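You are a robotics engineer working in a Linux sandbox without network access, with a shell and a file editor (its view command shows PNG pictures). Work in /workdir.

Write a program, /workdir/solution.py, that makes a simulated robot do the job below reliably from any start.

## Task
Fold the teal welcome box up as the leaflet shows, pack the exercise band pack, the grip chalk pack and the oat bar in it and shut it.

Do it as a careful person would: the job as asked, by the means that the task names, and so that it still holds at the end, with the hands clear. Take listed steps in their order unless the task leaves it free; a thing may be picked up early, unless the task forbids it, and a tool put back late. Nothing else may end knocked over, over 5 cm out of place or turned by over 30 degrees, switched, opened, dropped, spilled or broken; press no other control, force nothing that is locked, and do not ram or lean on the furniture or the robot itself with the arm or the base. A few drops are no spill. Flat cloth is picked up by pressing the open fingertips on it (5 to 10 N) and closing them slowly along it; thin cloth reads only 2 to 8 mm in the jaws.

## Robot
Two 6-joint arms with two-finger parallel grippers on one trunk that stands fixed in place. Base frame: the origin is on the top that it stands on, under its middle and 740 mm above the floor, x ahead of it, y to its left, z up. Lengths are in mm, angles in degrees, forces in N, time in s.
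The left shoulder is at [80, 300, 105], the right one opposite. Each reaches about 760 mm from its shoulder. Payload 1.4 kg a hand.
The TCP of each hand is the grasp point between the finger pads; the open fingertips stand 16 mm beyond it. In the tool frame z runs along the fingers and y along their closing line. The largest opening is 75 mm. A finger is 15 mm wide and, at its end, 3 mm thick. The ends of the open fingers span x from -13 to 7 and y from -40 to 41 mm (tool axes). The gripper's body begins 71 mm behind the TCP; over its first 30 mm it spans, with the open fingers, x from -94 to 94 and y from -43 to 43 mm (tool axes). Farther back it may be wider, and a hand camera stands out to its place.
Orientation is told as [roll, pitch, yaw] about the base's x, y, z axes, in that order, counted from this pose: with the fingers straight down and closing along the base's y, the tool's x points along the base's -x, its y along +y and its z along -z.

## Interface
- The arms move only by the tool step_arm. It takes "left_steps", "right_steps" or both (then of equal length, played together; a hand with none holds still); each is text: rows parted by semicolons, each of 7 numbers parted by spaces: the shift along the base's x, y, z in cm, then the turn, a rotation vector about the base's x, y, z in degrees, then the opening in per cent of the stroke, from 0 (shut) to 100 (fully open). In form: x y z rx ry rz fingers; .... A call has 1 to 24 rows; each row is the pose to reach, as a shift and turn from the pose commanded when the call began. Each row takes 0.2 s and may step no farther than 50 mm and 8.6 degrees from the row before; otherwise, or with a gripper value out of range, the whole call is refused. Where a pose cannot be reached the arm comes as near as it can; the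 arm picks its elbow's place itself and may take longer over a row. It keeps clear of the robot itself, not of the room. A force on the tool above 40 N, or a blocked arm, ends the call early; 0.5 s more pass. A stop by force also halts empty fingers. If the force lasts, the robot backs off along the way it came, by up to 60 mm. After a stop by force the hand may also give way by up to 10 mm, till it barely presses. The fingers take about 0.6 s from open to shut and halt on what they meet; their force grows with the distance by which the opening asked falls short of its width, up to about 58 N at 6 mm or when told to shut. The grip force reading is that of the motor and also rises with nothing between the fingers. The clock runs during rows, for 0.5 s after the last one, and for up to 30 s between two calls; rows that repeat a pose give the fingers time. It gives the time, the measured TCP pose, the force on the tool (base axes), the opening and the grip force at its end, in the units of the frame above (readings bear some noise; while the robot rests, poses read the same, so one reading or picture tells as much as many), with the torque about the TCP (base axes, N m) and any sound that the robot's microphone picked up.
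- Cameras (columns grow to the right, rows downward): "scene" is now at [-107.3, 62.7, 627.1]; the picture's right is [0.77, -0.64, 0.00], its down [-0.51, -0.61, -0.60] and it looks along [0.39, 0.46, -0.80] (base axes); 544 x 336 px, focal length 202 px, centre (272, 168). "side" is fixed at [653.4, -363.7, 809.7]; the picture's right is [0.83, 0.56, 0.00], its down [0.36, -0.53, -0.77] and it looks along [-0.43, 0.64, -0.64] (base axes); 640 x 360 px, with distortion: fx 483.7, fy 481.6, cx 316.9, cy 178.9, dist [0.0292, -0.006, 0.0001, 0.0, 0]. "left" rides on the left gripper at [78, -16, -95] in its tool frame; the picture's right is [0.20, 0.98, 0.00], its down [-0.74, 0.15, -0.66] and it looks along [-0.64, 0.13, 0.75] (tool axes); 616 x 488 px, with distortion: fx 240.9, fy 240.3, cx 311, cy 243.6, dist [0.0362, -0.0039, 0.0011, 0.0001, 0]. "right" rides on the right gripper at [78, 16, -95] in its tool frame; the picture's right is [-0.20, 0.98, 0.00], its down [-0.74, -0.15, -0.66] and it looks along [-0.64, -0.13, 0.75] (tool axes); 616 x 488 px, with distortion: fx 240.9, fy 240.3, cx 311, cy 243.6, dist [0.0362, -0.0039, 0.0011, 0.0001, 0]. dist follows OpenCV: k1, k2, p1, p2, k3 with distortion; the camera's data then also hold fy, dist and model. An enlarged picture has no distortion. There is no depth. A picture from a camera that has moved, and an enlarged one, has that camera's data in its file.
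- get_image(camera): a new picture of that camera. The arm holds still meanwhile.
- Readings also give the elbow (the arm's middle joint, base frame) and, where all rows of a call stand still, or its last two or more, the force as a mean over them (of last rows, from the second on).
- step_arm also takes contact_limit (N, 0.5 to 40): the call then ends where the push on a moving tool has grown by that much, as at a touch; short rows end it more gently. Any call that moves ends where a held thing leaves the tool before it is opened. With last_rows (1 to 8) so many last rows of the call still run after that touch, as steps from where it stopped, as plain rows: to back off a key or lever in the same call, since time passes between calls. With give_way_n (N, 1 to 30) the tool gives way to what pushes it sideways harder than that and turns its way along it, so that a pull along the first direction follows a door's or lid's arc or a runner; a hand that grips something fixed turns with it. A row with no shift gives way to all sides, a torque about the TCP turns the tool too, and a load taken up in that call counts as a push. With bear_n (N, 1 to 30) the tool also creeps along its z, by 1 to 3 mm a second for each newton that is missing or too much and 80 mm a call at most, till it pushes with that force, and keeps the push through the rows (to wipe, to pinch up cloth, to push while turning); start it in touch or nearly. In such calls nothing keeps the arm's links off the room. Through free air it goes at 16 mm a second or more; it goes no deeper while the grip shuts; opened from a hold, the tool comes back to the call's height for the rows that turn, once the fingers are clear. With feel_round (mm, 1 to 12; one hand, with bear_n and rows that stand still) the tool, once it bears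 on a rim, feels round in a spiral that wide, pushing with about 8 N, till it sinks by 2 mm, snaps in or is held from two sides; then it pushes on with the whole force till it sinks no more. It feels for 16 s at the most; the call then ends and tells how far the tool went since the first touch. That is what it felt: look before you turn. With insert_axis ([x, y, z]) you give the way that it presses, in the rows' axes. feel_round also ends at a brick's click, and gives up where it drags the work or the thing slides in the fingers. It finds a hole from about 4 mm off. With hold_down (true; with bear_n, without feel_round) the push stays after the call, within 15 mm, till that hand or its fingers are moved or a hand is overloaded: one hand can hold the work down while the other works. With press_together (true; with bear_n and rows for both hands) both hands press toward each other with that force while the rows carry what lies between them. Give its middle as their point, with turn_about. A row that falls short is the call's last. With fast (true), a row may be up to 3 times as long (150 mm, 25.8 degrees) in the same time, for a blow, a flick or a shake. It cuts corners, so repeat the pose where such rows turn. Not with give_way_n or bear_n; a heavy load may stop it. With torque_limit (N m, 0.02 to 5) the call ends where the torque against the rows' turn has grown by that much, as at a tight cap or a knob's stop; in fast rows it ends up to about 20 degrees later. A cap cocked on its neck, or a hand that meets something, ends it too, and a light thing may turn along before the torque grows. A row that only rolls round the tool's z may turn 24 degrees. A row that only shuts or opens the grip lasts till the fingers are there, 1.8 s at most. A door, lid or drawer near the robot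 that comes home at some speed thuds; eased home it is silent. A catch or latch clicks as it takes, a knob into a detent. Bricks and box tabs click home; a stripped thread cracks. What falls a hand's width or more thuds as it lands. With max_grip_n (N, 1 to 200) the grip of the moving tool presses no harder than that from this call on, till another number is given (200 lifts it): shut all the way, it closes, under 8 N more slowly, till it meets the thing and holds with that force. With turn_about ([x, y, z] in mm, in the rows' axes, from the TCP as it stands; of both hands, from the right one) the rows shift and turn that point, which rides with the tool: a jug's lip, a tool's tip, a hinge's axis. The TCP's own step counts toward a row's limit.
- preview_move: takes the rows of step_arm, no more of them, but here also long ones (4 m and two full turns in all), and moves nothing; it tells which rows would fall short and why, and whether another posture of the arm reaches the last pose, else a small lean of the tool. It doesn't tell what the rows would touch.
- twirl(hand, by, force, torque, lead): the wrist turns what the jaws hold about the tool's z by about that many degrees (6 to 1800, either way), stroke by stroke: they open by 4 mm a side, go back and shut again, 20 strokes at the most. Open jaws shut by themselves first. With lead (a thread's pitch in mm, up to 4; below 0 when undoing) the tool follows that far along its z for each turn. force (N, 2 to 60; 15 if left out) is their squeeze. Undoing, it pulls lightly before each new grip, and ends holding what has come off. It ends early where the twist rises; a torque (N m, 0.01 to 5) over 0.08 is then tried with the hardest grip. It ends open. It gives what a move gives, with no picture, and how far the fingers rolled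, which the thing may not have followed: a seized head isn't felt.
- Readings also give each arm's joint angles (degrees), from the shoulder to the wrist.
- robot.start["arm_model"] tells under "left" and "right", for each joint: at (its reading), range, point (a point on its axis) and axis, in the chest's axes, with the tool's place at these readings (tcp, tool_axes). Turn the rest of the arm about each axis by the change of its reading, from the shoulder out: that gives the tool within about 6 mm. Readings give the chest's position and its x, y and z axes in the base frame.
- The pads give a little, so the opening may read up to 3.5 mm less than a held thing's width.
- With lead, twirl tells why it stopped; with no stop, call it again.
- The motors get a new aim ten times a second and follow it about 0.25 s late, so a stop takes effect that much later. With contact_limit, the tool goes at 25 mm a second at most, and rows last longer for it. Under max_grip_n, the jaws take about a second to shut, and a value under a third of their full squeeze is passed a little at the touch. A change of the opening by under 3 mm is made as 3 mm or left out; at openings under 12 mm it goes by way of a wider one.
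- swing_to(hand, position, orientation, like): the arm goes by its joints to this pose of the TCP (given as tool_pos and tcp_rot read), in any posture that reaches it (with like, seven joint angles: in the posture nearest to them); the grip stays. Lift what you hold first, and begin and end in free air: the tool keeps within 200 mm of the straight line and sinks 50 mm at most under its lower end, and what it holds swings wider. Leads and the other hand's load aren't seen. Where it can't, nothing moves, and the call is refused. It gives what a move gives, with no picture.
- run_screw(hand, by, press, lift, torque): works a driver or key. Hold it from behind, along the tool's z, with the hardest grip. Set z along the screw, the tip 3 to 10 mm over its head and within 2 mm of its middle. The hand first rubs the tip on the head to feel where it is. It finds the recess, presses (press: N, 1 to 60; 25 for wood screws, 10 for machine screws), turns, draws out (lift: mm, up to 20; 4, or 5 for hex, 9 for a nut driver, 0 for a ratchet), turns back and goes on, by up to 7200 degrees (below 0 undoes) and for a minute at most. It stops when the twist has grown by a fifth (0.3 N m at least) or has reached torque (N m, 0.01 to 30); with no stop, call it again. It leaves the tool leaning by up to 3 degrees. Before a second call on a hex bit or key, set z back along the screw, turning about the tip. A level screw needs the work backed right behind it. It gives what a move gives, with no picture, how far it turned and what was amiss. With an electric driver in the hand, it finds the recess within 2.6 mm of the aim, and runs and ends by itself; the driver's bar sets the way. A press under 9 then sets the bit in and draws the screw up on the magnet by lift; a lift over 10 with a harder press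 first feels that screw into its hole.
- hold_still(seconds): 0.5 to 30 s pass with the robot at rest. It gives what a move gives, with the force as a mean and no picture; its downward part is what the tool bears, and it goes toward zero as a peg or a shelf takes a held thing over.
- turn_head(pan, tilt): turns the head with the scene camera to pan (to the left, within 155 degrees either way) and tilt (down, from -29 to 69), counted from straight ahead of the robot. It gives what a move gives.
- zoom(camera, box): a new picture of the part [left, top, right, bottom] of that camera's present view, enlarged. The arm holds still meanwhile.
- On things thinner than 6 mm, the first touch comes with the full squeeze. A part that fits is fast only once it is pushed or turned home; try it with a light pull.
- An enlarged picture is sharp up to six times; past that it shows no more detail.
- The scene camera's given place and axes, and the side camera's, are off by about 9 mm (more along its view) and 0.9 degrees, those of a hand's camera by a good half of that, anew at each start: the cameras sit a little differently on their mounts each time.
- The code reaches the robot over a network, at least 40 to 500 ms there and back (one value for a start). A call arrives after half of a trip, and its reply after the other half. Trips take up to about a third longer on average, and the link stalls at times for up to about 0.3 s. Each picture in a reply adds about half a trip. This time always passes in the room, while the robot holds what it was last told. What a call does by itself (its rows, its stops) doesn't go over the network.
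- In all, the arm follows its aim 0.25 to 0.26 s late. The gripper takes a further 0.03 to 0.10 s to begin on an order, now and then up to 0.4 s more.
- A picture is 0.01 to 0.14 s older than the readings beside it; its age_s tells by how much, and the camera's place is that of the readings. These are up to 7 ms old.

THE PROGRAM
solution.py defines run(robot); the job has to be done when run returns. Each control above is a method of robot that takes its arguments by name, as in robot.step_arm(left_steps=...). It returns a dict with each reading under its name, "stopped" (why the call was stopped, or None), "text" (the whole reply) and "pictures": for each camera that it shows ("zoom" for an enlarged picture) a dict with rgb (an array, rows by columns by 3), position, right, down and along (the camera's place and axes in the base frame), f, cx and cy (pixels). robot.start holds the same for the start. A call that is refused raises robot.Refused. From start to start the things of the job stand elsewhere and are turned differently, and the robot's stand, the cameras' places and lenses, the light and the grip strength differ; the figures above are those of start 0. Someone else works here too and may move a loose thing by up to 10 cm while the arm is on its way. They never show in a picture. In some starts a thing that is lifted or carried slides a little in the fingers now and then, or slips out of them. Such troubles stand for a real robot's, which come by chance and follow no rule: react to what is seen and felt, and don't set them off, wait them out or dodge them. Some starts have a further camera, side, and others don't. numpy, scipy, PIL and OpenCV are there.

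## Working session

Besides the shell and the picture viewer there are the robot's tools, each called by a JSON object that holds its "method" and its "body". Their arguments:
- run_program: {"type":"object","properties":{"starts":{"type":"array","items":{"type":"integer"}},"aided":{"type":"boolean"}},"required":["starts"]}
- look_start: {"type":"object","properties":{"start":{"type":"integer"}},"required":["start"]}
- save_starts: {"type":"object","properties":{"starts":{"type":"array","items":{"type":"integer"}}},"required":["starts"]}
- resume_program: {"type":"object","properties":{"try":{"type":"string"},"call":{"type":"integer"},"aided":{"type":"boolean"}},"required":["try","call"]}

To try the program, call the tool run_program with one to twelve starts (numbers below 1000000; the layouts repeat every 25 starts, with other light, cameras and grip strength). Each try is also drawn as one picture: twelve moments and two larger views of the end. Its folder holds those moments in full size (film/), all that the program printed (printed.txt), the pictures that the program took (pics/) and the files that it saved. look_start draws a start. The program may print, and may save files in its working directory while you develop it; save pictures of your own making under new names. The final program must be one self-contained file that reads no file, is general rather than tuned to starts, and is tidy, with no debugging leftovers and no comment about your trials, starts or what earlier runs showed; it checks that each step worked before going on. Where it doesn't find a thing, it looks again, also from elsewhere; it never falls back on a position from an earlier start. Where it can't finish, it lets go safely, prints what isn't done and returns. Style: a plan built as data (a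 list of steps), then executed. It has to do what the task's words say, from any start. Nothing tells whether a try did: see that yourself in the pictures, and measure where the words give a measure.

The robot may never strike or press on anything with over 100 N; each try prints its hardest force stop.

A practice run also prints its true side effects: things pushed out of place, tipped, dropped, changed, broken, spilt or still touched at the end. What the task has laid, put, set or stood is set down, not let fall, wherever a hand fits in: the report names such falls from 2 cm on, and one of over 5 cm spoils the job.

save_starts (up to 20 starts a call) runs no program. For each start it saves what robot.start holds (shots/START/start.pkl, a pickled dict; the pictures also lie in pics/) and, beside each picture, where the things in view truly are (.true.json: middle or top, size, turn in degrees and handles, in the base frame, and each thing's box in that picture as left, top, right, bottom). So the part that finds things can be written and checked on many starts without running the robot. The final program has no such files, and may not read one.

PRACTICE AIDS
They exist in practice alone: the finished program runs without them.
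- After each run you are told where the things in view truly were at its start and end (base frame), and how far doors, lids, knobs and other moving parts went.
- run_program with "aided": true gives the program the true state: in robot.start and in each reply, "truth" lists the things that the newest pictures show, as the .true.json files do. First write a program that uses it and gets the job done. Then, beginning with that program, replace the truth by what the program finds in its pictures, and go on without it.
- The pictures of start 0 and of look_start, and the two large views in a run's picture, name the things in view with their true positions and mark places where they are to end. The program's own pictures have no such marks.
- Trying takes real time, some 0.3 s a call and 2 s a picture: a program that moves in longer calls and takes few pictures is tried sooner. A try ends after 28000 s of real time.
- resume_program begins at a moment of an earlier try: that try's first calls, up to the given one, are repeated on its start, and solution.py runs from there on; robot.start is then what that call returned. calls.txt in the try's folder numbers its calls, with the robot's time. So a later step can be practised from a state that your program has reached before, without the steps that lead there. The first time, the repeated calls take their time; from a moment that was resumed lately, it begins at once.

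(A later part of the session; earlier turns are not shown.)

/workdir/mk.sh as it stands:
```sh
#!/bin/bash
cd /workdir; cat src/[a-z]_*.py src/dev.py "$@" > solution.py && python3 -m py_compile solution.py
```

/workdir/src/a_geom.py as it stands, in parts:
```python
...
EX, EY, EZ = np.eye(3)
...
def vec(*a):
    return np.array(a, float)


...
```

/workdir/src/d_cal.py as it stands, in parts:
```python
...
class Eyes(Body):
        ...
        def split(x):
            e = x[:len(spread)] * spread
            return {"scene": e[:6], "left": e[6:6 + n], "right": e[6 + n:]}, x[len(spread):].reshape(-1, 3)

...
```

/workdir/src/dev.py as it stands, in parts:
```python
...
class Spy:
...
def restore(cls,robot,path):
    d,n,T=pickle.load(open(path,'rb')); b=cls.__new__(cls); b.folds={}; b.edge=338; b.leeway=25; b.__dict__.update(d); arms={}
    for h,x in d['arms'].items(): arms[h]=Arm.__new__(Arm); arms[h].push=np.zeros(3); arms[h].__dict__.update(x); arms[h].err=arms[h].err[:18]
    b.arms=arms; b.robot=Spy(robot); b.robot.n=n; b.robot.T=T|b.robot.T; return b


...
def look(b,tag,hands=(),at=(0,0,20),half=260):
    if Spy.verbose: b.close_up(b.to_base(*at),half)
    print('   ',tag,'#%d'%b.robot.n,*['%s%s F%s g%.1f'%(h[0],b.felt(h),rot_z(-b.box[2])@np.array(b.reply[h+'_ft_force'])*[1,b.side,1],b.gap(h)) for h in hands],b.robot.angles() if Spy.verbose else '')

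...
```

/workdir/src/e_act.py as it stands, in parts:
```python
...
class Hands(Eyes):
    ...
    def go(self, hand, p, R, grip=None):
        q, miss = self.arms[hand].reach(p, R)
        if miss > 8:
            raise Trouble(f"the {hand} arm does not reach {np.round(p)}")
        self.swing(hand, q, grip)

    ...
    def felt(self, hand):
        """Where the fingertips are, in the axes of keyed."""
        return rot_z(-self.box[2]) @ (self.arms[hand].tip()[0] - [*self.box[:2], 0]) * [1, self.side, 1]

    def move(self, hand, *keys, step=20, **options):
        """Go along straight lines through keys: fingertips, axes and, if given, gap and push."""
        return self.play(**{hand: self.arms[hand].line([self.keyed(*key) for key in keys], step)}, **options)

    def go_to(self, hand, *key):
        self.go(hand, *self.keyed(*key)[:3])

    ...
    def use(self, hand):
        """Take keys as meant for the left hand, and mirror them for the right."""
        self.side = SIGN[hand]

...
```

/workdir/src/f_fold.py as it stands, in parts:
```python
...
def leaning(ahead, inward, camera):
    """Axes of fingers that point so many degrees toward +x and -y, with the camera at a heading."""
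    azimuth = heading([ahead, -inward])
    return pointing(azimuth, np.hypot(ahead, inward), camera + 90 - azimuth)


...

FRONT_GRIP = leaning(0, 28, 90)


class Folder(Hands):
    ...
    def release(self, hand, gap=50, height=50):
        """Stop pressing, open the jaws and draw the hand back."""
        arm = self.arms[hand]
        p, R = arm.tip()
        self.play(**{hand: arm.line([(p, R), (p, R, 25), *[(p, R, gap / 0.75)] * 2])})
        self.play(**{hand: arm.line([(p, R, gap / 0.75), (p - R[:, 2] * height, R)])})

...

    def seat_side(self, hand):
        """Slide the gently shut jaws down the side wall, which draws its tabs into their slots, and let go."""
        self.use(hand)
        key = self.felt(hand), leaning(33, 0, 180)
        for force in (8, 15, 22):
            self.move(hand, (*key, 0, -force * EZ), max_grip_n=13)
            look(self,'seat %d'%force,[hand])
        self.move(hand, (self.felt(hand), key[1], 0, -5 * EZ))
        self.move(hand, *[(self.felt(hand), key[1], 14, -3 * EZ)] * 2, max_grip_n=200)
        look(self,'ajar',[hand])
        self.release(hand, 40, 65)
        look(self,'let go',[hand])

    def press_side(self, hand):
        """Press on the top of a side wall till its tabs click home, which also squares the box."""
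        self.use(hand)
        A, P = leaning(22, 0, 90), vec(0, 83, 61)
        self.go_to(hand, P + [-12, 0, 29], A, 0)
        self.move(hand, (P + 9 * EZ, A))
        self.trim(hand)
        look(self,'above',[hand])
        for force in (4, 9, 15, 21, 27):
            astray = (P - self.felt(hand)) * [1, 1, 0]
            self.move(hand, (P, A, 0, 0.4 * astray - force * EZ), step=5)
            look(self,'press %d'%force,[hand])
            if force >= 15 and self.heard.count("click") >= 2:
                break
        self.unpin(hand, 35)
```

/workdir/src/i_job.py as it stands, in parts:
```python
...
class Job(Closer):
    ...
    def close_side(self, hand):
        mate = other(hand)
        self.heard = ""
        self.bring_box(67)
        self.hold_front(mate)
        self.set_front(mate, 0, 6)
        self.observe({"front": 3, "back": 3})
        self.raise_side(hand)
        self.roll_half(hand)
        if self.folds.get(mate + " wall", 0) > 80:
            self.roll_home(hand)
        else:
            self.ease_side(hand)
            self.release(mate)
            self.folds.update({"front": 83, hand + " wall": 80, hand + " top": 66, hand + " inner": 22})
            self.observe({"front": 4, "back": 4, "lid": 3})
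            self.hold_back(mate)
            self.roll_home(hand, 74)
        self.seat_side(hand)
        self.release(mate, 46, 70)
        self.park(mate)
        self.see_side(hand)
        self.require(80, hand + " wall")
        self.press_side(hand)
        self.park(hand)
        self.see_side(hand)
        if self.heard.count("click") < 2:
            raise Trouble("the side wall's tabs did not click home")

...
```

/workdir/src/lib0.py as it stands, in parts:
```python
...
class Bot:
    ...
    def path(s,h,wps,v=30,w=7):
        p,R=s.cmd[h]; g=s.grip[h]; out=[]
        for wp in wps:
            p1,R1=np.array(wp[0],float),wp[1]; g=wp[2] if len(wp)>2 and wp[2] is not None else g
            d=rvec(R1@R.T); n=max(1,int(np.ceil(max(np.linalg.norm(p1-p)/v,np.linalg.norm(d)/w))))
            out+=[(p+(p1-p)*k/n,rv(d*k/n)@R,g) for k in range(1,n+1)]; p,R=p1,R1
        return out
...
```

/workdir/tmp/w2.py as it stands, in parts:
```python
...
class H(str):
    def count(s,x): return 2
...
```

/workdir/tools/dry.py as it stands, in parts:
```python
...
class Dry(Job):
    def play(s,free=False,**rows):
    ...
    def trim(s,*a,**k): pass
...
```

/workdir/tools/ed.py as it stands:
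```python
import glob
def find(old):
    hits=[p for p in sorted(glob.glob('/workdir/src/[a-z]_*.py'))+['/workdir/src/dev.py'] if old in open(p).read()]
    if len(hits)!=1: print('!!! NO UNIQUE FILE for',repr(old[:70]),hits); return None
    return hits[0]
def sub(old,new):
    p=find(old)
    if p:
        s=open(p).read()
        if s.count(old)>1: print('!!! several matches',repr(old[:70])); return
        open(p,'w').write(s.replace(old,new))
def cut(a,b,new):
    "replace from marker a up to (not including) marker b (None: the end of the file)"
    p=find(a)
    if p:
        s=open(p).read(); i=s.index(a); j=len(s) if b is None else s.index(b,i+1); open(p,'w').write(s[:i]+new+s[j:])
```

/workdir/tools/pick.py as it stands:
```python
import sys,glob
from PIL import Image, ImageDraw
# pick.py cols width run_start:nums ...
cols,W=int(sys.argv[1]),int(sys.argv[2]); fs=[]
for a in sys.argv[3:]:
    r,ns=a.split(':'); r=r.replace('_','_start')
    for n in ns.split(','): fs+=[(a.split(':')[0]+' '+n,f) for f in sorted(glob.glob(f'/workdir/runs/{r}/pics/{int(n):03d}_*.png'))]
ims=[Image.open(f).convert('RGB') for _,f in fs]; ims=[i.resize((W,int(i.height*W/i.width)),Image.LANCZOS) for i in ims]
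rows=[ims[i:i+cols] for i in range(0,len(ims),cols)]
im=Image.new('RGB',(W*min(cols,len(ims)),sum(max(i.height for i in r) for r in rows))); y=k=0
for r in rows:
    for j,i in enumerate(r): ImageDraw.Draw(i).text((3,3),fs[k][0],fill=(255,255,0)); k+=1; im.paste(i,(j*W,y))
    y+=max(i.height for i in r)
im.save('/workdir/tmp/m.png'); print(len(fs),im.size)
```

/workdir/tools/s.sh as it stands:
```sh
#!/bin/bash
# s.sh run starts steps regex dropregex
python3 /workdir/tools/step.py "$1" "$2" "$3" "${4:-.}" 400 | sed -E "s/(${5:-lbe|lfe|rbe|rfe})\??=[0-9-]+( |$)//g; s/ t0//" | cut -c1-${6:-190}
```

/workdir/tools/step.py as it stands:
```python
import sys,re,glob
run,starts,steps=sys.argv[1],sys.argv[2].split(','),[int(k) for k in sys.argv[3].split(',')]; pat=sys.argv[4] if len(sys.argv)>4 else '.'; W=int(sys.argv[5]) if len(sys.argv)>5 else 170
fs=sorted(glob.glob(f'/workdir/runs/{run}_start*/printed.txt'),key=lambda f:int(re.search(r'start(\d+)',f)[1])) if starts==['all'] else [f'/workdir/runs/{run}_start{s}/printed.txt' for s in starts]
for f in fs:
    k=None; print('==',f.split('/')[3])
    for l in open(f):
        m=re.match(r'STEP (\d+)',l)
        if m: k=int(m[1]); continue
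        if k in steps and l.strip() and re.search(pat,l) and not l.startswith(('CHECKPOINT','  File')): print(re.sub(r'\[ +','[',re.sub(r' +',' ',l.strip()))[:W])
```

```bash
cd /workdir; for s in 2 3; do tools/s.sh 064 $s 6 'roll 1[5-8]|squeeze|seat|ajar|let go|above|press|seen|SOUND|STOP' 'lbe|lfe|rbe|rfe|l|tf' 200 | tail -20; done; tools/s.sh 064 4,9 6 'squeeze|seat|ajar|let go|press 9' 'lbe|lfe|rbe|rfe|l|tf' 200
```

```text
== 064_start2
seen #263 [267.4 2.9 -0.3] 191/258 f=90(0.4,56/58) b=67(0.4,1/3) | box 274,2,2 y0 bw=67 fw=90 
seen #288 [265.9 -0.7 -1.1] 128/187 f=83(0.4,64/71) b=67(2.0,0/0) l=-0(2.7,0/2) | box 272,0,2 y-1 bw=67 fw=84 liw=23 low=80 lwt=64 
STOP call 307 stopped in row 5 (left hand): the held thing left the tool; the commanded pose is now the
roll 164 #310 l[-7.2 79.5 16.6] F[-0.7 1.7 6.5] g22.0 box 269,2,1 y-1 bw=85 fw=84 liw=76 low=89 lwt=89 
roll 180 #312 l[-6.4 84.7 16.3] F[-3.6 4. 5.8] g11.9 box 269,2,1 y-1 bw=85 fw=84 liw=105 low=90 lwt=71 
squeeze 0 #314 l[-6.3 85.7 16.4] F[-2.7 4.4 3.4] g8.4 box 270,2,2 y-1 bw=85 fw=84 liw=111 low=90 lwt=69 
seat 8 #316 l[-6.9 87.4 15.3] F[-0.6 -0.1 2.7] g9.0 box 270,2,2 y-1 bw=85 fw=84 liw=111 low=90 lwt=69 
seat 15 #318 l[-8.4 88. 14.3] F[-0.1 -0.2 8.3] g9.0 box 270,2,2 y-1 bw=85 fw=84 liw=111 low=90 lwt=69 
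seat 22 #320 l[-9.9 87.2 14. ] F[0.3 -1.3 12.5] g9.0 box 270,2,2 y-1 bw=85 fw=84 liw=110 low=90 lwt=70 
ajar #323 l[-8.5 87.9 13.1] F[-0.8 2.2 -0.9] g13.9 box 269,2,1 y-1 bw=85 fw=84 liw=107 low=90 lwt=70 
let go #326 l[-43. 85.4 68.8] F[1.5 0.6 -1.6] g40.0 box 269,2,2 y-1 bw=85 fw=84 liw=108 low=90 lwt=70 
seen #332 [263.2 1.9 -1.6] 223/249 f=84(0.3,71/73) b=86(0.7,1/5) l=-0(0.9,1/2) lw=92(4.0,0/0) lt=87(7.2,0/0) li=91(7.2,1/1) [200, 199, 195, 195, 177, 166] | box 269,2,2 y-1 bw=85 fw=84 liw=108 low=90 
above #336 l[-0.7 82.5 70.7] F[-0.7 0.3 0.4] g0.0 box 269,2,2 y-1 bw=85 fw=84 liw=108 low=90 lwt=70 
press 4 #338 l[-2.6 85.1 62.2] F[-2.2 -1.6 8.6] g0.0 box 270,2,2 y-1 bw=85 fw=84 liw=107 low=90 lwt=70 
press 9 #340 l[-3.4 84.1 61.5] F[-2.5 -1.7 14.6] g0.0 box 270,2,2 y-1 bw=85 fw=84 liw=107 low=90 lwt=70 
press 15 #342 l[-3.7 84.2 60.6] F[-2.8 -2. 20.7] g0.0 box 270,2,2 y-1 bw=85 fw=84 liw=106 low=90 lwt=71 
press 21 #344 l[-5.4 85.8 57.3] F[-2.6 -0.2 24.3] g0.0 box 270,2,2 y-1 bw=85 fw=84 liw=106 low=90 lwt=71 
press 27 #346 l[-6.2 85.8 55.2] F[-2.4 -0.2 28.2] g0.0 box 270,2,2 y-1 bw=85 fw=84 liw=106 low=90 lwt=71 
seen #349 [263. 2.5 -1.4] 260/308 f=84(0.3,74/75) b=86(0.6,2/6) l=-1(0.9,2/4) lw=89(0.4,2/2) lt=88(7.9,22/22) li=92(8.0,0/1) [219, 190, 152, 115, 114, 113] | box 269,2,2 y-1 bw?=85 fw?=84 liw=107 low=
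== 064_start3
seen #260 [269.5 -1. -2. ] 201/260 f=91(0.4,58/60) b=67(0.4,1/2) | box 274,-1,2 y-2 bw=66 fw=90 
seen #287 [272.1 -2.6 -3.3] 122/188 f=83(0.4,64/71) b=68(1.8,0/0) l=-1(2.7,0/2) | box 276,-1,2 y-3 bw?=67 fw=83 liw=26 low=83 lwt=64 
STOP call 305 stopped in row 4 (left hand): the held thing left the tool; the commanded pose is now the
roll 164 #308 l[-8.9 82. 8.4] F[0.2 -0.7 1.4] g22.1 box 273,-1,2 y-4 bw=86 fw=84 liw=104 low=90 lwt=71 
roll 180 #310 l[-9.2 86.1 7.3] F[-0.4 -0. -0.4] g9.7 box 272,2,2 y-5 bw=86 fw=84 liw=109 low=90 lwt=71 rlw=-2
squeeze 0 #312 l[-11.6 85.9 8.1] F[-2. 3.4 -0.1] g8.5 box 271,1,2 y-4 t1 bw=86 fw=84 liw=108 low=90 lwt=72 
seat 8 #314 l[-12.8 86.9 6.4] F[2.5 -1.8 6.4] g9.0 box 271,1,2 y-4 bw=85 fw=84 liw=108 low=90 lwt=72 
seat 15 #316 l[-14.3 87.7 5.3] F[3.4 -0.7 14.9] g9.0 box 271,1,2 y-4 bw=85 fw=84 liw=108 low=90 lwt=72 
seat 22 #318 l[-16.1 89.8 3.6] F[2.3 -0.2 19.9] g9.0 box 271,1,2 y-4 bw=85 fw=84 liw=108 low=90 lwt=72 
ajar #321 l[-11.4 89.3 7.5] F[-0.8 1.9 1.2] g14.0 box 271,1,2 y-4 bw=85 fw=84 liw=105 low=90 lwt=75 
let go #324 l[-47.1 90.5 61.3] F[1. 0.3 -2.5] g39.8 box 271,1,2 y-4 bw=85 fw=84 liw=104 low=90 lwt=75 
seen #329 [266.6 -0.3 -4.1] 213/256 f=84(0.3,72/74) b=86(0.6,0/3) l=-0(0.9,1/2) lw=90(6.0,1/1) lt=88(8.0,0/0) li=92(8.0,0/0) [176, 176, 163, 162, 160, 144] | box 271,1,2 y-4 bw=85 fw=84 liw=104 low=90
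above #333 l[-0.3 83. 69.1] F[-0.1 -0.9 0.8] g0.0 box 271,1,2 y-4 bw=85 fw=84 liw=104 low=90 lwt=75 
SOUND 334 heard: click, click
press 4 #335 l[-2.1 85.8 62. ] F[-2.8 -1.1 10. ] g0.0 box 271,1,2 y-4 bw=88 fw=88 liw=98 low=90 lwt=82 
press 9 #337 l[-2.9 84.5 61.2] F[-4.3 -0.6 13.7] g0.0 box 271,1,2 y-4 bw=88 fw=88 liw=96 low=90 lwt=85 
press 15 #339 l[-3.1 84.3 59.8] F[-3.4 -2. 20.6] g0.0 box 271,1,2 y-4 bw=88 fw=88 liw=90 low=90 lwt=90 
seen #342 [266.9 0. -4. ] 274/315 f=88(0.3,70/71) b=89(0.5,0/4) l=-1(0.7,2/4) lw=88(0.4,10/11) lt=87(7.9,22/22) li=92(8.0,0/1) [239, 206, 154, 131, 133, 132] | box 271,1,2 y-4 bw?=88 fw?=88 liw=90 low
== 064_start4
squeeze 0 #304 l[-7.3 84.3 15.8] F[-2.7 3.7 4.3] g8.6 box 273,4,2 y-2 bw=85 fw=84 liw=111 low=90 lwt=69 
seat 8 #306 l[-8.1 84.7 15.5] F[-0.1 1.2 1.6] g8.6 box 273,4,2 y-2 bw=85 fw=84 liw=111 low=90 lwt=69 
seat 15 #308 l[-9.1 85.4 15. ] F[0.3 2.3 8.9] g8.6 box 273,4,2 y-2 bw=85 fw=84 liw=111 low=90 lwt=69 
seat 22 #310 l[-10.4 86.8 13.6] F[0.4 2.5 16.4] g8.6 box 273,4,2 y-2 bw=85 fw=84 liw=111 low=90 lwt=69 
ajar #313 l[-8.8 85.3 11.1] F[-0.6 2. 0.5] g13.7 box 273,4,1 y-2 bw=85 fw=84 liw=107 low=90 lwt=70 
let go #316 l[-43.8 82.9 66. ] F[0.4 0.7 -1.4] g39.5 box 273,4,2 y-2 bw=85 fw=84 liw=108 low=90 lwt=70 
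press 9 #329 l[-3.4 85.5 61.5] F[-2.9 1. 12.9] g0.0 box 273,4,2 y-2 bw=82 fw=84 liw=107 low=90 lwt=70 
== 064_start9
squeeze 0 #315 l[-6.7 86. 13.7] F[-1. 3.6 3.2] g8.6 box 270,5,2 y0 bw=86 fw=84 liw=110 low=90 lwt=70 
seat 8 #317 l[-6.8 87.3 13.3] F[-0.1 0.5 3.1] g8.6 box 270,5,2 y0 bw=86 fw=84 liw=110 low=90 lwt=70 
seat 15 #319 l[-8.2 88.3 12.7] F[0.6 -0.1 6.6] g8.6 box 270,5,2 y0 bw=86 fw=84 liw=110 low=90 lwt=70 
seat 22 #321 l[-9.1 89.2 11.5] F[-0.8 -1.7 14.5] g8.6 box 270,5,2 y0 bw=86 fw=84 liw=110 low=90 lwt=70 
ajar #324 l[-8.2 88.4 9.7] F[-1.2 1.4 -0.6] g13.6 box 270,5,1 y0 bw=86 fw=84 liw=108 low=90 lwt=70 
let go #327 l[-43.6 89. 61.8] F[2. 1.1 -1. ] g39.7 box 270,5,2 y0 bw=86 fw=84 liw=109 low=90 lwt=70 
press 9 #339 l[-3.2 83. 61.5] F[-3. -0. 14.2] g0.0 box 270,5,2 y0 bw=86 fw=84 liw=109 low=90 lwt=70 
```

```bash
cd /workdir; cat >> src/dev.py <<'EOF'
def here():
    run, start = os.path.basename(os.getcwd()).split('_start'); return int(run), int(start.split('_')[0])
EOF
cat > exp/slow.py <<'EOF'
def run(robot):
    n,s=here(); b=restore(Job,robot,'/workdir/runs/064_start%d/fail.pkl'%s); Spy.verbose=True
    h='left'; b.use(h); A=leaning(33,0,180); P=vec(-7,85,12)
    b.go_to(h,P-A[:,2]*75,A,36); b.move(h,(P,A)); b.trim(h); look(b,'astride',[h])
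    for f in (3,5,7):
        b.move(h,(P,A,16),(P,A,16),max_grip_n=200)
        t=b.reply['clock']; b.play(left=[(b.arms[h].aim,0,b.arms[h].push)],max_grip_n=f); look(b,'shut %d %.1fs ff%.1f'%(f,b.reply['clock']-t,b.reply['left_finger_force']),[h])
        b.move(h,(P,A,0,-5*EZ)); look(b,'down',[h])
        b.move(h,(P,A,15,-2*EZ)); look(b,'open',[h])
    b.move(h,(P,A,16),max_grip_n=200)
    b.release(h,36,65); b.press_side(h)
EOF
./mk.sh exp/slow.py
```

```text
(no output)
```

{"method": "resume_program", "body": {"try": "064_start2", "call": 349, "aided": true}}

```text
start 2: the program ran to its end; ended at 892 s after 46 calls; force stops 0; side effects: none; picture: runs/065_start2/film.png
truly, at the start (base frame, mm): teal welcome box middle [234.0, 227.0, 2.0], turned 75.0 degrees; exercise band pack middle [53.0, 546.0, 17.0], turned 121.0 degrees; teal welcome box inside top [230.0, 228.0, 3.0], turned 75.0 degrees; grip chalk pack middle [133.0, 587.0, 17.0], turned 117.0 degrees; oat bar middle [209.0, 626.0, 16.0], turned 114.0 degrees; teal welcome box right front ear middle [341.0, 310.0, 2.0], turned to -0.0 degrees (shut 90.0, open 0.0); teal welcome box front wall middle [314.0, 205.0, 2.0], turned to 0.0 degrees (shut 90.0, open 0.0); teal welcome box right outer wall middle [265.0, 340.0, 2.0], turned to -0.0 degrees (shut 90.0, open 0.0); teal welcome box right wall top middle [274.0, 372.0, 2.0], turned to 0.0 degrees (shut 90.0, open 0.0); teal welcome box right inner wall middle [282.0, 402.0, 2.0], turned to 0.0 degrees (shut 90.0, open 0.0); teal welcome box right back ear middle [184.0, 353.0, 2.0], turned to 0.0 degrees (shut 90.0, open 0.0); teal welcome box left front ear middle [284.0, 101.0, 2.0], turned to -0.0 degrees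 (shut 90.0, open 0.0); teal welcome box back wall middle [154.0, 249.0, 2.0], turned to -0.0 degrees (shut 90.0, open 0.0); teal welcome box left outer wall middle [203.0, 114.0, 2.0], turned to -0.0 degrees (shut 90.0, open 0.0); teal welcome box left wall top middle [194.0, 82.0, 2.0], turned to 0.0 degrees (shut 90.0, open 0.0); teal welcome box right lid wing middle [101.0, 365.0, 2.0], turned to 0.0 degrees (shut 90.0, open 0.0)
truly, at the end (base frame, mm): teal welcome box middle [271.0, 7.0, 2.0], turned -91.0 degrees; exercise band pack middle [53.0, 546.0, 17.0], turned 121.0 degrees; teal welcome box inside top [275.0, 7.0, 3.0], turned -91.0 degrees; grip chalk pack middle [133.0, 587.0, 17.0], turned 117.0 degrees; oat bar middle [209.0, 626.0, 16.0], turned 114.0 degrees; teal welcome box left wall top middle [273.0, 92.0, 61.0], turned to 70.0 degrees (shut 90.0, open 0.0); teal welcome box left inner wall middle [273.0, 87.0, 33.0], turned to 106.1 degrees (shut 90.0, open 0.0); teal welcome box left front ear middle [239.0, 93.0, 32.0], turned to 89.4 degrees (shut 90.0, open 0.0); teal welcome box left outer wall middle [273.0, 95.0, 31.0], turned to 89.6 degrees (shut 90.0, open 0.0); teal welcome box left lid wing middle [342.0, 104.0, 112.0], turned to 0.1 degrees (shut 90.0, open 0.0); teal welcome box left back ear middle [307.0, 91.0, 32.0], turned to 89.4 degrees (shut 90.0, open 0.0); teal welcome box front wall middle [214.0, 8.0, 30.0], turned to 83.6 degrees (shut 90.0, open 0.0); teal welcome box lid middle [340.0, 5.0, 111.0], turned to 0.4 degrees (shut 90.0, open 0.0); teal welcome box back wall middle [329.0, 6.0, 30.0], turned to 82.2 degrees (shut 90.0, open 0.0); teal welcome box tuck flap middle [349.0, 5.0, 188.0], turned to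 1.0 degrees (shut 90.0, open 0.0); teal welcome box right front ear middle [236.0, -76.0, 32.0], turned to 93.6 degrees (shut 90.0, open 0.0)
truly, parts that move: teal welcome box right front ear turns from 90 (shut) to 0 (open) degrees: -0 at the start, -8.4 to 157.7 on the way, 93.6 at the end; teal welcome box front wall turns from 90 (shut) to 0 (open) degrees: 0 at the start, 0 to 140.4 on the way, 83.6 at the end; teal welcome box right outer wall turns from 90 (shut) to 0 (open) degrees: -0 at the start, -0 to 0.7 on the way, 0.5 at the end; teal welcome box right wall top turns from 90 (shut) to 0 (open) degrees: 0 at the start, 0 to 0 on the way, 0 at the end; teal welcome box right inner wall turns from 90 (shut) to 0 (open) degrees: 0 at the start, 0 to 0 on the way, 0 at the end; teal welcome box right back ear turns from 90 (shut) to 0 (open) degrees: 0 at the start, 0 to 159.3 on the way, 94.7 at the end; teal welcome box left front ear turns from 90 (shut) to 0 (open) degrees: -0 at the start, -8.4 to 155 on the way, 89.4 at the end; teal welcome box back wall turns from 90 (shut) to 0 (open) degrees: -0 at the start, -0 to 133.6 on the way, 82.2 at the end
    astride #354 l[-7.1 86.2 11.9] F[ 0.1 -2.   0.1] g36.0 box 269,2,2 y-1 t0 bw=85 fw=84 lbe=90 lfe=89 liw=107 low=90 lwt=70 rbe=95 rfe=94
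    shut 3 1.8s ff5.1 #357 l[-6.6 86.9 11.6] F[ 0.2 -0.7  1.5] g9.3 box 270,4,2 y-1 t0 bw=85 fw=84 lbe=90 lfe=90 liw=111 low=90 lwt=69 rbe=95 rfe=94
    down #359 l[-7.5 86.3 11. ] F[-0.2 -2.1  4.4] g9.3 box 270,4,2 y-1 t0 bw=85 fw=84 lbe=90 lfe=90 liw=110 low=90 lwt=70 rbe=95 rfe=94
    open #361 l[-10.1  92.2   6.1] F[-1.3 -0.4  2. ] g15.4 box 269,10,2 y-1 t0 bw=84 fw=84 lbe=89 lfe=89 liw=106 low=90 lwt=70 rbe=95 rfe=94
    shut 5 2.4s ff9.3 #364 l[-8.9 90.5  7.3] F[-0.9  0.3 -0.4] g9.0 box 269,8,2 y-1 t0 bw=84 fw=84 lbe=90 lfe=90 liw=112 low=90 lwt=68 rbe=95 rfe=94
    down #366 l[-10.1  91.6   6.1] F[ 0.1 -0.5  1.8] g9.0 box 269,9,2 y-1 t0 bw=84 fw=84 lbe=90 lfe=90 liw=112 low=90 lwt=68 rbe=95 rfe=94
    open #368 l[-9.4 93.2  6.6] F[-0.1 -1.2 -0.3] g15.1 box 269,11,2 y-1 t0 bw=84 fw=84 lbe=89 lfe=89 liw=107 low=90 lwt=70 rbe=95 rfe=94
    shut 7 1.7s ff4.9 #371 l[-9.1 92.3  6.9] F[ 0.4 -2.1  0. ] g9.3 box 270,9,2 y-1 t0 bw=83 fw=84 lbe=90 lfe=90 liw=112 low=90 lwt=68 rbe=95 rfe=94
    down #373 l[-9.9 92.5  6.2] F[-0.5 -1.4  4.5] g9.3 box 269,10,2 y-1 t0 bw=83 fw=84 lbe=90 lfe=90 liw=111 low=90 lwt=69 rbe=95 rfe=94
    open #375 l[-8.9 92.5  6.8] F[-0.3 -1.   0.6] g15.4 box 269,10,2 y-1 t0 bw=82 fw=84 lbe=90 lfe=90 liw=107 low=90 lwt=70 rbe=95 rfe=94
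    above #384 l[-0.2 82.8 71.8] F[ 0.   2.6 -1.6] g0.0 box 271,7,2 y-1 t0 bw=82 fw=84 lbe=89 lfe=89 liw=107 low=90 lwt=70 rbe?=95 rfe=94
    press 4 #386 l[-3.7 83.6 62. ] F[ 0.  -0.4  8.5] g0.0 box 271,7,2 y-1 t0 bw=82 fw=84 lbe=89 lfe=89 liw=106 low=90 lwt=70 rbe?=95 rfe=94
    press 9 #388 l[-3.8 83.1 61.4] F[-1.2  0.8 14.2] g0.0 box 271,7,2 y-1 t0 bw=82 fw=84 lbe=89 lfe=89 liw=106 low=90 lwt=70 rbe?=95 rfe=94
    press 15 #390 l[-4.4 83.  60.6] F[-1.8 -0.9 20.4] g0.0 box 271,7,2 y-1 t0 bw=82 fw=84 lbe=89 lfe=89 liw=106 low=90 lwt=71 rbe?=95 rfe=94
    press 21 #392 l[-5.9 84.2 57.8] F[-0.5 -0.4 25.6] g0.0 box 271,7,2 y-1 t0 bw=82 fw=84 lbe=89 lfe=89 liw=105 low=90 lwt=71 rbe?=95 rfe=94
    press 27 #394 l[-6.5 84.3 55.2] F[-1.4  0.1 29.6] g0.0 box 271,7,2 y-1 t0 bw=82 fw=84 lbe=89 lfe=89 liw=105 low=90 lwt=71 rbe?=95 rfe=94
```

```bash
cd /workdir; for s in 2 4 9 3 6 7 8 10 11; do echo "-- $s"; tools/s.sh 064 $s 6 'upright|roll 1[46]|squeeze|ajar' 'lbe|lfe|rbe|rfe|tf|rlw|llw' 200 | tail -n +2 | sed -E 's/box [0-9,-]+ y-?[0-9]+//; s/#[0-9]+//' ; done; echo; tools/s.sh 064 3,7,8,10,11 7 'squeeze|ajar' 'lbe|lfe|rbe|rfe|tf|rlw|llw|liw|low|lwt' 200 | sed -E 's/box [0-9,-]+ y-?[0-9]+//; s/#[0-9]+//'
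```

```text
-- 2
upright  r[54.7 66.1 75.1] F[1.4 2.3 7.7] g2.3  bw=85 fw?=84 liw=22 low=78 lwt=70 l=5 
roll 149  l[-7.3 75.1 18.2] F[-0.1 2. 1.1] g35.7  bw=85 fw=85 liw=58 low=89 lwt=94 l=5 
roll 164  l[-7.2 79.5 16.6] F[-0.7 1.7 6.5] g22.0  bw=85 fw=84 liw=76 low=89 lwt=89 l=5 
squeeze 0  l[-6.3 85.7 16.4] F[-2.7 4.4 3.4] g8.4  bw=85 fw=84 liw=111 low=90 lwt=69 l=4 
ajar  l[-8.5 87.9 13.1] F[-0.8 2.2 -0.9] g13.9  bw=85 fw=84 liw=107 low=90 lwt=70 l=4 
-- 4
upright  r[53.9 67.8 72.9] F[1.6 2.5 6. ] g2.3  bw=85 fw?=83 liw=20 low=79 lwt=69 l=4 
roll 149  l[-8.1 73.1 17.8] F[-0.7 2.6 1.3] g35.5  bw=85 fw=85 liw=58 low=89 lwt=93 l=4 
roll 164  l[-7.1 79. 16.1] F[-2.7 1.1 7.4] g21.1  bw=85 fw=84 liw=79 low=89 lwt=86 l=4 
squeeze 0  l[-7.3 84.3 15.8] F[-2.7 3.7 4.3] g8.6  bw=85 fw=84 liw=111 low=90 lwt=69 l=4 
ajar  l[-8.8 85.3 11.1] F[-0.6 2. 0.5] g13.7  bw=85 fw=84 liw=107 low=90 lwt=70 l=4 
-- 9
upright  r[52.8 65.9 76.5] F[2.8 2.1 8.2] g2.2  bw=86 fw?=83 liw=25 low=80 lwt=70 l=4 
roll 149  l[-7.8 74.1 17.3] F[0.1 2.5 0.6] g35.2  bw=86 fw=84 liw=59 low=89 lwt=92 l=4 
roll 164  l[-7. 81.4 14.3] F[-3.5 0.5 7.8] g21.0  bw=86 fw=84 liw=81 low=89 lwt=85 l=4 
squeeze 0  l[-6.7 86. 13.7] F[-1. 3.6 3.2] g8.6  bw=86 fw=84 liw=110 low=90 lwt=70 l=4 
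ajar  l[-8.2 88.4 9.7] F[-1.2 1.4 -0.6] g13.6  bw=86 fw=84 liw=108 low=90 lwt=70 l=4 
-- 3
upright  r[51.4 68.3 72.2] F[2.4 2.7 5.3] g2.3  bw=86 fw?=83 liw=26 low=81 lwt=68 l=3 
roll 149  l[-8.7 73. 17.1] F[-1.3 1.9 0. ] g35.4  bw=86 fw=84 liw=60 low=89 lwt=92 l=3 
roll 164  l[-8.9 82. 8.4] F[0.2 -0.7 1.4] g22.1  bw=86 fw=84 liw=104 low=90 lwt=71 l=3 
squeeze 0  l[-11.6 85.9 8.1] F[-2. 3.4 -0.1] g8.5  t1 bw=86 fw=84 liw=108 low=90 lwt=72 l=4 
ajar  l[-11.4 89.3 7.5] F[-0.8 1.9 1.2] g14.0  bw=85 fw=84 liw=105 low=90 lwt=75 l=4 
-- 6
upright  r[51.1 68. 71. ] F[2.3 3.2 3.9] g2.3  bw=86 fw?=84 liw=22 low=78 lwt=69 l=2 
roll 149  l[-8.7 72.2 18. ] F[-0.7 2.3 0.8] g34.6  bw=86 fw=86 liw=54 low=89 lwt=97 l=2 
roll 164  l[-7.8 79. 16.1] F[-3.2 0.8 9.3] g22.1  bw=87 fw=84 liw=74 low=89 lwt=90 l=2 
squeeze 0  l[-7.5 84.7 15.9] F[-2.7 4.4 4.6] g8.6  bw=87 fw=84 liw=107 low=90 lwt=73 l=2 
ajar  l[-13.5 86.5 10.9] F[-1.8 2.2 0.7] g13.5  bw=87 fw=84 liw=102 low=90 lwt=77 l=2 
-- 7
upright  r[53.5 67.7 73.7] F[2.3 2.6 4.9] g2.3  bw=86 fw?=83 liw=22 low=81 lwt=68 l=3 
roll 149  l[-6.6 74.3 18.5] F[-1.6 2.4 0.3] g35.1  bw=86 fw=85 liw=55 low=89 lwt=96 l=3 
roll 164  l[-5.7 80.2 17.4] F[-3.7 0.7 8.7] g22.0  bw=86 fw=84 liw=74 low=89 lwt=90 l=3 
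squeeze 0  l[-6.4 85.9 16.7] F[-2.1 4. 4.5] g8.4  bw=86 fw=84 liw=108 low=90 lwt=73 l=3 
ajar  l[-9.4 88. 11. ] F[-1.4 2.7 -0.9] g14.2  t1 bw=87 fw=88 liw=99 low=90 lwt=81 l=3 
-- 8
upright  r[52.3 67.2 72.9] F[2.3 2.1 5.7] g2.2  bw=86 fw?=84 liw=23 low=81 lwt=68 l=2 
roll 149  l[-7.9 76.8 17.2] F[-0.2 2.4 1.4] g34.1  bw=86 fw=85 liw=58 low=89 lwt=94 l=2 
roll 164  l[-6. 82.7 15.7] F[-1.5 -0.4 6.4] g22.8  bw=86 fw=84 liw=74 low=89 lwt=90 l=2 
squeeze 0  l[-6.3 87.8 14.5] F[-2.1 4.8 3.2] g8.5  bw=87 fw=84 liw=105 low=90 lwt=75 l=3 
ajar  l[-15. 90.8 8. ] F[-1.2 1.5 -1.2] g14.1  bw=87 fw=84 liw=100 low=90 lwt=79 l=3 
-- 10
upright  r[55.2 68. 75.3] F[1.3 2.2 8.4] g2.3  bw=83 fw?=84 liw=22 low=82 lwt=67 l=6 
roll 149  l[-6.9 73.6 18.6] F[-1. 0.8 0.1] g34.9  bw=84 fw=84 liw=61 low=89 lwt=90 l=6 
roll 164  l[-7.6 80. 12.6] F[-0.4 -1.5 3.8] g21.3  bw=84 fw=84 liw=82 low=89 lwt=84 l=6 
squeeze 0  l[-7.4 85.7 12.7] F[-2.4 3.9 0.9] g8.5  bw=84 fw=84 liw=106 low=90 lwt=74 l=6 
ajar  l[-9.5 87.5 5.9] F[-1.9 2. -0.1] g14.0  bw=84 fw=84 liw=102 low=90 lwt=77 l=6 
-- 11
upright  r[52.5 67.3 73.2] F[2.3 0.5 3.3] g2.3  bw=86 fw?=83 liw=21 low=79 lwt=70 l=2 
roll 149  l[-7.3 73. 17.8] F[-1.2 1.7 0.2] g35.1  bw=86 fw=84 liw=59 low=89 lwt=92 l=2 
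roll 164  l[-6.2 79.1 14.7] F[-0.1 -2.1 1.7] g22.0  bw=86 fw=84 liw=87 low=89 lwt=79 l=2 
squeeze 0  l[-6.8 84.1 13.5] F[-3.5 2.5 2.4] g8.5  bw=86 fw=84 liw=106 low=90 lwt=74 l=2 
ajar  l[-9.3 86.1 7.9] F[-0.7 2.1 -0.3] g14.0  bw=86 fw=84 liw=100 low=90 lwt=79 l=2 

== 064_start3
squeeze 0  r[-7.1 85.5 13.9] F[-0.2 3.7 0.9] g8.5  bw?=88 fw=90 riw=108 row=90 rwt=73
ajar  r[-8. 88.6 9.3] F[-2.1 1.7 -0.4] g14.0  bw?=88 fw=90 riw=100 row=90 rwt=79
== 064_start7
squeeze 0  r[-6.7 84.3 19.9] F[-2.2 3. 5.9] g8.4  bw?=88 fw=90 riw=108 row=90 rwt=72
ajar  r[-11.7 87.8 17.1] F[-0.2 2.2 -0.6] g14.2  bw?=88 fw=90 riw=101 row=90 rwt=78
== 064_start8
squeeze 0  r[-6.8 83.2 22.3] F[-4. 3.6 10.7] g8.5  bw?=88 fw=90 riw=107 row=90 rwt=74
ajar  r[-11.1 86.6 14.1] F[-1. 2.1 -0.3] g14.3  bw?=88 fw=90 riw=98 row=90 rwt=81
== 064_start10
squeeze 0  r[-6.9 84.7 14.3] F[-1.3 4. 3.6] g8.5  bw?=88 fw=91 riw=105 row=90 rwt=75
ajar  r[-9.9 88.2 8.8] F[-2. 1.3 -0.4] g14.1  bw?=88 fw=91 riw=99 row=90 rwt=80
== 064_start11
squeeze 0  r[-2. 87.1 16.7] F[0.8 -3.6 1.6] g8.5  bw?=88 fw=90 riw=106 row=90 rwt=74
ajar  r[-12.9 88.7 5.6] F[-0.3 2.2 -0.6] g14.2  bw?=88 fw=90 riw=97 row=90 rwt=82
```

```bash
cd /workdir; cat > exp/slow.py <<'EOF'
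def run(robot):
    n,s=here(); b=restore(Job,robot,'/workdir/runs/064_start%d/fail.pkl'%s); Spy.verbose=True; Spy.late=False
    h='left'; b.use(h); A=leaning(33,0,180); P=vec(-14,85,24)
    b.go_to(h,P-A[:,2]*65,A,36); b.move(h,(P,A)); b.trim(h); look(b,'astride',[h])
    for f in (3,):
        b.move(h,(P,A,16),(P,A,16),max_grip_n=200)
        t=b.reply['clock']; b.play(left=[(b.arms[h].aim,0,b.arms[h].push)],max_grip_n=f); look(b,'shut %d %.1fs ff%.1f'%(f,b.reply['clock']-t,b.reply['left_finger_force']),[h])
        for k,d in enumerate((4,8,12,16,20)):
            b.move(h,(P-EZ*3*k,A,0,-d*EZ)); look(b,'down %d'%d,[h])
            if b.felt(h)[2]<8: break
        P=b.felt(h); b.move(h,(P,A,0,-2*EZ))
        b.move(h,(P,A,15,-2*EZ)); look(b,'open',[h])
    b.move(h,(P,A,16),max_grip_n=200)
    b.release(h,36,65); b.press_side(h)
EOF
./mk.sh exp/slow.py
```

```text
(no output)
```

{"method": "resume_program", "body": {"try": "064_start2", "call": 349, "aided": true}}

```text
start 2: the program ran to its end; ended at 873 s after 30 calls; force stops 0; side effects: none; picture: runs/066_start2/film.png
truly, at the start (base frame, mm): teal welcome box middle [234.0, 227.0, 2.0], turned 75.0 degrees; exercise band pack middle [53.0, 546.0, 17.0], turned 121.0 degrees; teal welcome box inside top [230.0, 228.0, 3.0], turned 75.0 degrees; grip chalk pack middle [133.0, 587.0, 17.0], turned 117.0 degrees; oat bar middle [209.0, 626.0, 16.0], turned 114.0 degrees; teal welcome box right front ear middle [341.0, 310.0, 2.0], turned to -0.0 degrees (shut 90.0, open 0.0); teal welcome box front wall middle [314.0, 205.0, 2.0], turned to 0.0 degrees (shut 90.0, open 0.0); teal welcome box right outer wall middle [265.0, 340.0, 2.0], turned to -0.0 degrees (shut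 90.0, open 0.0); teal welcome box right wall top middle [274.0, 372.0, 2.0], turned to 0.0 degrees (shut 90.0, open 0.0); teal welcome box right inner wall middle [282.0, 402.0, 2.0], turned to 0.0 degrees (shut 90.0, open 0.0); teal welcome box right back ear middle [184.0, 353.0, 2.0], turned to 0.0 degrees (shut 90.0, open 0.0); teal welcome box left front ear middle [284.0, 101.0, 2.0], turned to -0.0 degrees (shut 90.0, open 0.0); teal welcome box back wall middle [154.0, 249.0, 2.0], turned to -0.0 degrees (shut 90.0, open 0.0); teal welcome box left outer wall middle [203.0, 114.0, 2.0], turned to -0.0 degrees (shut 90.0, open 0.0); teal welcome box left wall top middle [194.0, 82.0, 2.0], turned to 0.0 degrees (shut 90.0, open 0.0); teal welcome box right lid wing middle [101.0, 365.0, 2.0], turned to 0.0 degrees (shut 90.0, open 0.0)
truly, at the end (base frame, mm): teal welcome box middle [263.0, 2.0, 2.0], turned -90.0 degrees; exercise band pack middle [53.0, 546.0, 17.0], turned 121.0 degrees; teal welcome box inside top [267.0, 2.0, 3.0], turned -90.0 degrees; grip chalk pack middle [133.0, 587.0, 17.0], turned 117.0 degrees; oat bar middle [209.0, 626.0, 16.0], turned 114.0 degrees; teal welcome box left wall top middle [264.0, 87.0, 60.0], turned to 87.7 degrees (shut 90.0, open 0.0); teal welcome box left lid wing middle [322.0, 99.0, 113.0], turned to 0.1 degrees (shut 90.0, open 0.0); teal welcome box left inner wall middle [264.0, 83.0, 31.0], turned to 91.6 degrees (shut 90.0, open 0.0); teal welcome box left outer wall middle [264.0, 90.0, 31.0], turned to 89.5 degrees (shut 90.0, open 0.0); teal welcome box lid middle [321.0, 1.0, 112.0], turned to 0.1 degrees (shut 90.0, open 0.0); teal welcome box front wall middle [208.0, 2.0, 30.0], turned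 to 87.9 degrees (shut 90.0, open 0.0); teal welcome box back wall middle [318.0, 1.0, 31.0], turned to 88.0 degrees (shut 90.0, open 0.0); teal welcome box tuck flap middle [323.0, 1.0, 190.0], turned to 1.0 degrees (shut 90.0, open 0.0); teal welcome box right inner wall middle [262.0, -180.0, 2.0], turned to 0.0 degrees (shut 90.0, open 0.0); teal welcome box right front ear middle [232.0, -82.0, 30.0], turned to 93.6 degrees (shut 90.0, open 0.0); teal welcome box right back ear middle [294.0, -82.0, 30.0], turned to 94.7 degrees (shut 90.0, open 0.0)
truly, parts that move: teal welcome box right front ear turns from 90 (shut) to 0 (open) degrees: -0 at the start, -0 to 93.9 on the way, 93.6 at the end; teal welcome box front wall turns from 90 (shut) to 0 (open) degrees: 0 at the start, 0 to 87.9 on the way, 87.9 at the end; teal welcome box right outer wall turns from 90 (shut) to 0 (open) degrees: -0 at the start, -0 to 0.5 on the way, 0.1 at the end; teal welcome box right wall top turns from 90 (shut) to 0 (open) degrees: 0 at the start, 0 to 0 on the way, 0 at the end; teal welcome box right inner wall turns from 90 (shut) to 0 (open) degrees: 0 at the start, 0 to 0 on the way, 0 at the end; teal welcome box right back ear turns from 90 (shut) to 0 (open) degrees: 0 at the start, 0 to 94.9 on the way, 94.7 at the end; teal welcome box left front ear turns from 90 (shut) to 0 (open) degrees: -0 at the start, -0 to 89.5 on the way, 89.5 at the end; teal welcome box back wall turns from 90 (shut) to 0 (open) degrees: -0 at the start, -0 to 88 on the way, 88 at the end
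    astride #352 l[-14.3  84.1  24. ] F[ 0.1 -0.7  2. ] g36.0 box 269,2,2 y-1 t0 bw=85 fw=84 lbe?=90 lfe=89 liw=107 low=90 lwt=70 rbe=95 rfe=94
    shut 3 1.9s ff5.3 #355 l[-14.4  84.1  23.1] F[-1.  -0.3  2.3] g9.3 box 269,2,2 y-1 t0 bw=84 fw=84 lbe?=90 lfe=90 liw=110 low=90 lwt=70 rbe=95 rfe=94
    down 4 #357 l[-15.5  84.3  21.9] F[-0.5 -0.9  5.6] g9.3 box 269,2,2 y-1 t0 bw=84 fw=84 lbe?=90 lfe=90 liw=110 low=90 lwt=70 rbe=95 rfe=94
  SOUND 358 heard: click, click
    down 8 #359 l[-16.2  84.2  19.8] F[-1.1 -0.3 10.1] g9.6 box 269,2,2 y-1 t0 bw=87 fw=87 lbe?=90 lfe?=90 liw=100 low=90 lwt=81 rbe=95 rfe=94
    down 12 #361 l[-18.2  83.8  11.6] F[ 0.5 -1.3 11.3] g9.6 box 268,2,2 y-2 t0 bw=88 fw=88 lbe?=90 lfe?=90 liw=99 low=90 lwt=81 rbe=95 rfe=94
    down 16 #363 l[-21.1  85.    4.6] F[ 1.5 -2.8 12.2] g9.3 box 267,2,2 y-2 t0 bw=88 fw=88 lbe?=90 lfe?=90 liw=99 low=90 lwt=82 rbe=95 rfe=94
    open #366 l[-17.8  83.2   8.1] F[ 0.1 -0.4 -0.7] g15.4 box 265,2,2 y-1 t0 bw=88 fw=88 lbe?=90 lfe?=90 liw=98 low=90 lwt=82 rbe=95 rfe=94
    above #372 l[ 0.6 83.4 70.8] F[-0.1 -1.1  1.4] g0.0 box 263,2,2 y0 t0 bw=88 fw=88 lbe?=90 lfe?=90 liw=98 low=90 lwt=82 rbe=95 rfe=94
    press 4 #374 l[-3.7 83.8 61.3] F[-1.7 -1.   8.3] g0.0 box 263,2,2 y0 t0 bw=88 fw=88 lbe?=90 lfe?=90 liw=98 low=90 lwt=82 rbe=95 rfe=94
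    press 9 #376 l[-4.1 83.8 60.3] F[-2.5 -0.8 13.7] g0.0 box 263,2,2 y0 t0 bw=88 fw=88 lbe?=90 lfe?=90 liw=98 low=90 lwt=82 rbe=95 rfe=94
    press 15 #378 l[-4.6 82.6 59.2] F[-3.  -0.8 18.4] g0.0 box 263,2,2 y0 t0 bw=88 fw=88 lbe?=90 lfe?=90 liw=92 low=90 lwt=89 rbe=95 rfe=94
```

```bash
cd /workdir; cat > tmp/e.py <<'EOF'
from ed import *
cut('    def seat_side(self, hand):','    def press_side','''    def clicked(self):
        return self.heard.count("click") >= 2

    def seat_side(self, hand):
        """Slide the gently shut jaws down the side wall, which draws its tabs into their slots, and let go."""
        self.use(hand)
        arm, P, A = self.arms[hand], vec(-14, 85, 25), SIDE_GRIP
        for _ in range(3):
            self.move(hand, *[(self.felt(hand), A, 17)] * 2, (P, A), max_grip_n=200)
            look(self,'ajar',[hand])
            self.play(**{hand: [(arm.aim, 0, arm.push)]}, max_grip_n=3)
            for force in (4, 8, 12):
                self.move(hand, (P - 0.6 * force * EZ, A, 0, -force * EZ))
                look(self,'seat %d'%force,[hand])
                if self.clicked():
                    break
            self.move(hand, (self.felt(hand), A))
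            if self.clicked():
                break
        self.move(hand, (self.felt(hand), A, 17), max_grip_n=200)
        self.release(hand, 40, 65)
        look(self,'let go',[hand])

''')
sub('FRONT_GRIP = leaning(0, 28, 90)\n','FRONT_GRIP = leaning(0, 28, 90)\nSIDE_GRIP = leaning(33, 0, 180)\n')
sub('''        for force in (4, 9, 15, 21, 27):''','''        for force in (4, 9, 15, 21):''')
sub('if force >= 15 and self.heard.count("click") >= 2:','if force >= 15 and self.clicked():')
sub('if self.heard.count("click") < 2:','if not self.clicked():')
EOF
PYTHONPATH=tools python3 tmp/e.py
for s in 1 12; do tools/s.sh 064 $s all 'seen' 'xx' 230 | tail -4; done; ls runs/064_start1/pics | grep png | tail -3; ls runs/064_start12/pics | grep png| tail -5;  ls runs/064_start7/pics | grep png| tail -2; ls runs/064_start6/pics | grep png| tail -2
```

```text
275_zoom.png
291_zoom.png
292_zoom.png
227_zoom.png
236_zoom.png
249_zoom.png
253_zoom.png
254_zoom.png
631_zoom.png
638_zoom.png
370_zoom.png
371_zoom.pngTraceback (most recent call last):
  File "/workdir/tools/step.py", line 2, in <module>
    run,starts,steps=sys.argv[1],sys.argv[2].split(','),[int(k) for k in sys.argv[3].split(',')]; pat=sys.argv[4] if len(sys.argv)>4 else '.'; W=int(sys.argv[5]) if len(sys.argv)>5 else 170
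                                                         ~~~^^^
ValueError: invalid literal for int() with base 10: 'all'
Traceback (most recent call last):
  File "/workdir/tools/step.py", line 2, in <module>
    run,starts,steps=sys.argv[1],sys.argv[2].split(','),[int(k) for k in sys.argv[3].split(',')]; pat=sys.argv[4] if len(sys.argv)>4 else '.'; W=int(sys.argv[5]) if len(sys.argv)>5 else 170
                                                         ~~~^^^
ValueError: invalid literal for int() with base 10: 'all'
```

```bash
cd /workdir; tools/s.sh 064 1,12 4,5 'seen' 'xx' 250; python3 tools/pick.py 3 620 064_1:291 064_12:227,253 064_7:638 064_6:370 064_3:655 ; ls runs/064_start3/pics | tail -2
```

```text
== 064_start1
seen #188 [263.8 -1.9 -0.8] 303/366 f=83(0.3,70/72) b=72(0.6,2/2) l=0(1.0,2/4) t=1(3.0,6/48) | box 276,-3,2 y-1 bw?=71 fw?=83
seen #195 [264. -1.6 -0.8] 230/286 f=83(0.3,71/72) b=72(0.3,1/1) lbe=-0(1.5,18/18) lfe=-1(0.8,19/21) [129, 129, 144, 144, 144, 160, 168, 167, 182] | box 276,-3,2 y-1 bw=71 fw=83
seen #206 [264.1 -1.4 -0.8] 218/291 f=83(0.3,70/72) b=69(0.4,1/3) lbe=95(0.7,11/11) lfe=-1(0.7,21/21) [138, 137, 155, 111, 110, 129, 107, 106, 121] | box 277,-3,2 y-1 bw=68 fw=83 lbe=93
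seen #220 [264. -1.6 -0.8] 300/372 f=77(0.3,67/72) b=69(0.3,4/4) lbe=94(0.6,12/12) lfe=94(1.0,9/9) [238, 228, 222, 205, 192, 190, 199, 186, 182] | box 277,-2,2 y-1 bw?=68 fw?=77 lbe?=93 lfe=92
seen #226 [264.2 -1.9 -0.8] 235/291 f=77(0.3,69/72) b=69(0.4,1/1) rbe=-1(1.6,19/19) rfe=-1(0.7,21/21) [128, 130, 147, 137, 139, 160, 164, 166, 187] | box 277,-2,2 y-1 bw=68 fw=77 lbe=93 lfe=92
seen #237 [264.3 -2. -0.8] 212/290 f=77(0.3,71/72) b=67(0.4,1/2) rbe=88(12.0,0/14) rfe=-1(0.7,21/21) [127, 125, 145, 117, 119, 137, 111, 113, 132] | box 277,-2,2 y-1 bw=66 fw=77 lbe=93 lfe=92 rbe=96
seen #251 [264.3 -1.8 -0.9] 291/372 f=77(0.3,69/73) b=67(0.3,10/14) rbe=88(12.0,0/0) rfe=46(11.9,0/8) [220, 222, 220, 211, 198, 197, 206, 193, 192] | box 277,-3,2 y-1 bw?=66 fw?=76 lbe?=93 lfe=92 rbe=96 rfe=94
== 064_start12
seen #197 [270.7 -0.6 -0.8] 246/364 f=84(0.3,50/72) b=74(0.6,1/2) l=-1(1.0,2/4) t=0(3.0,6/48) | box 276,-2,2 y-1 bw?=72 fw?=84
seen #206 [271. 0.2 -0.9] 168/282 f=83(0.3,48/72) b=74(0.3,0/1) lbe=1(1.6,18/18) lfe=-1(0.8,18/21) [29, 18, 33, 42, 36, 49, 63, 56, 71] | box 276,-2,2 y-1 bw=72 fw=84
seen #217 [271.4 0.4 -0.9] 133/279 f=83(0.4,45/71) b=68(0.5,0/4) lbe=95(0.8,11/12) lfe=100(1.4,3/10) [8, 3, 3, -6, -10, -12, -9, -14, -13] | box 277,-1,2 y-1 bw=66 fw=84 lbe=92
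seen #221 [271. -0.5 -0.8] 243/374 f=84(0.3,43/72) b=67(0.4,2/6) lbe=93(0.7,12/14) lfe=-0(0.9,17/20) [118, 114, 131, 90, 85, 103, 88, 80, 99] | box 277,-1,2 y-1 bw?=66 fw?=84 lbe=92
5 (1860, 764)
659_zoom.json
659_zoom.png
```

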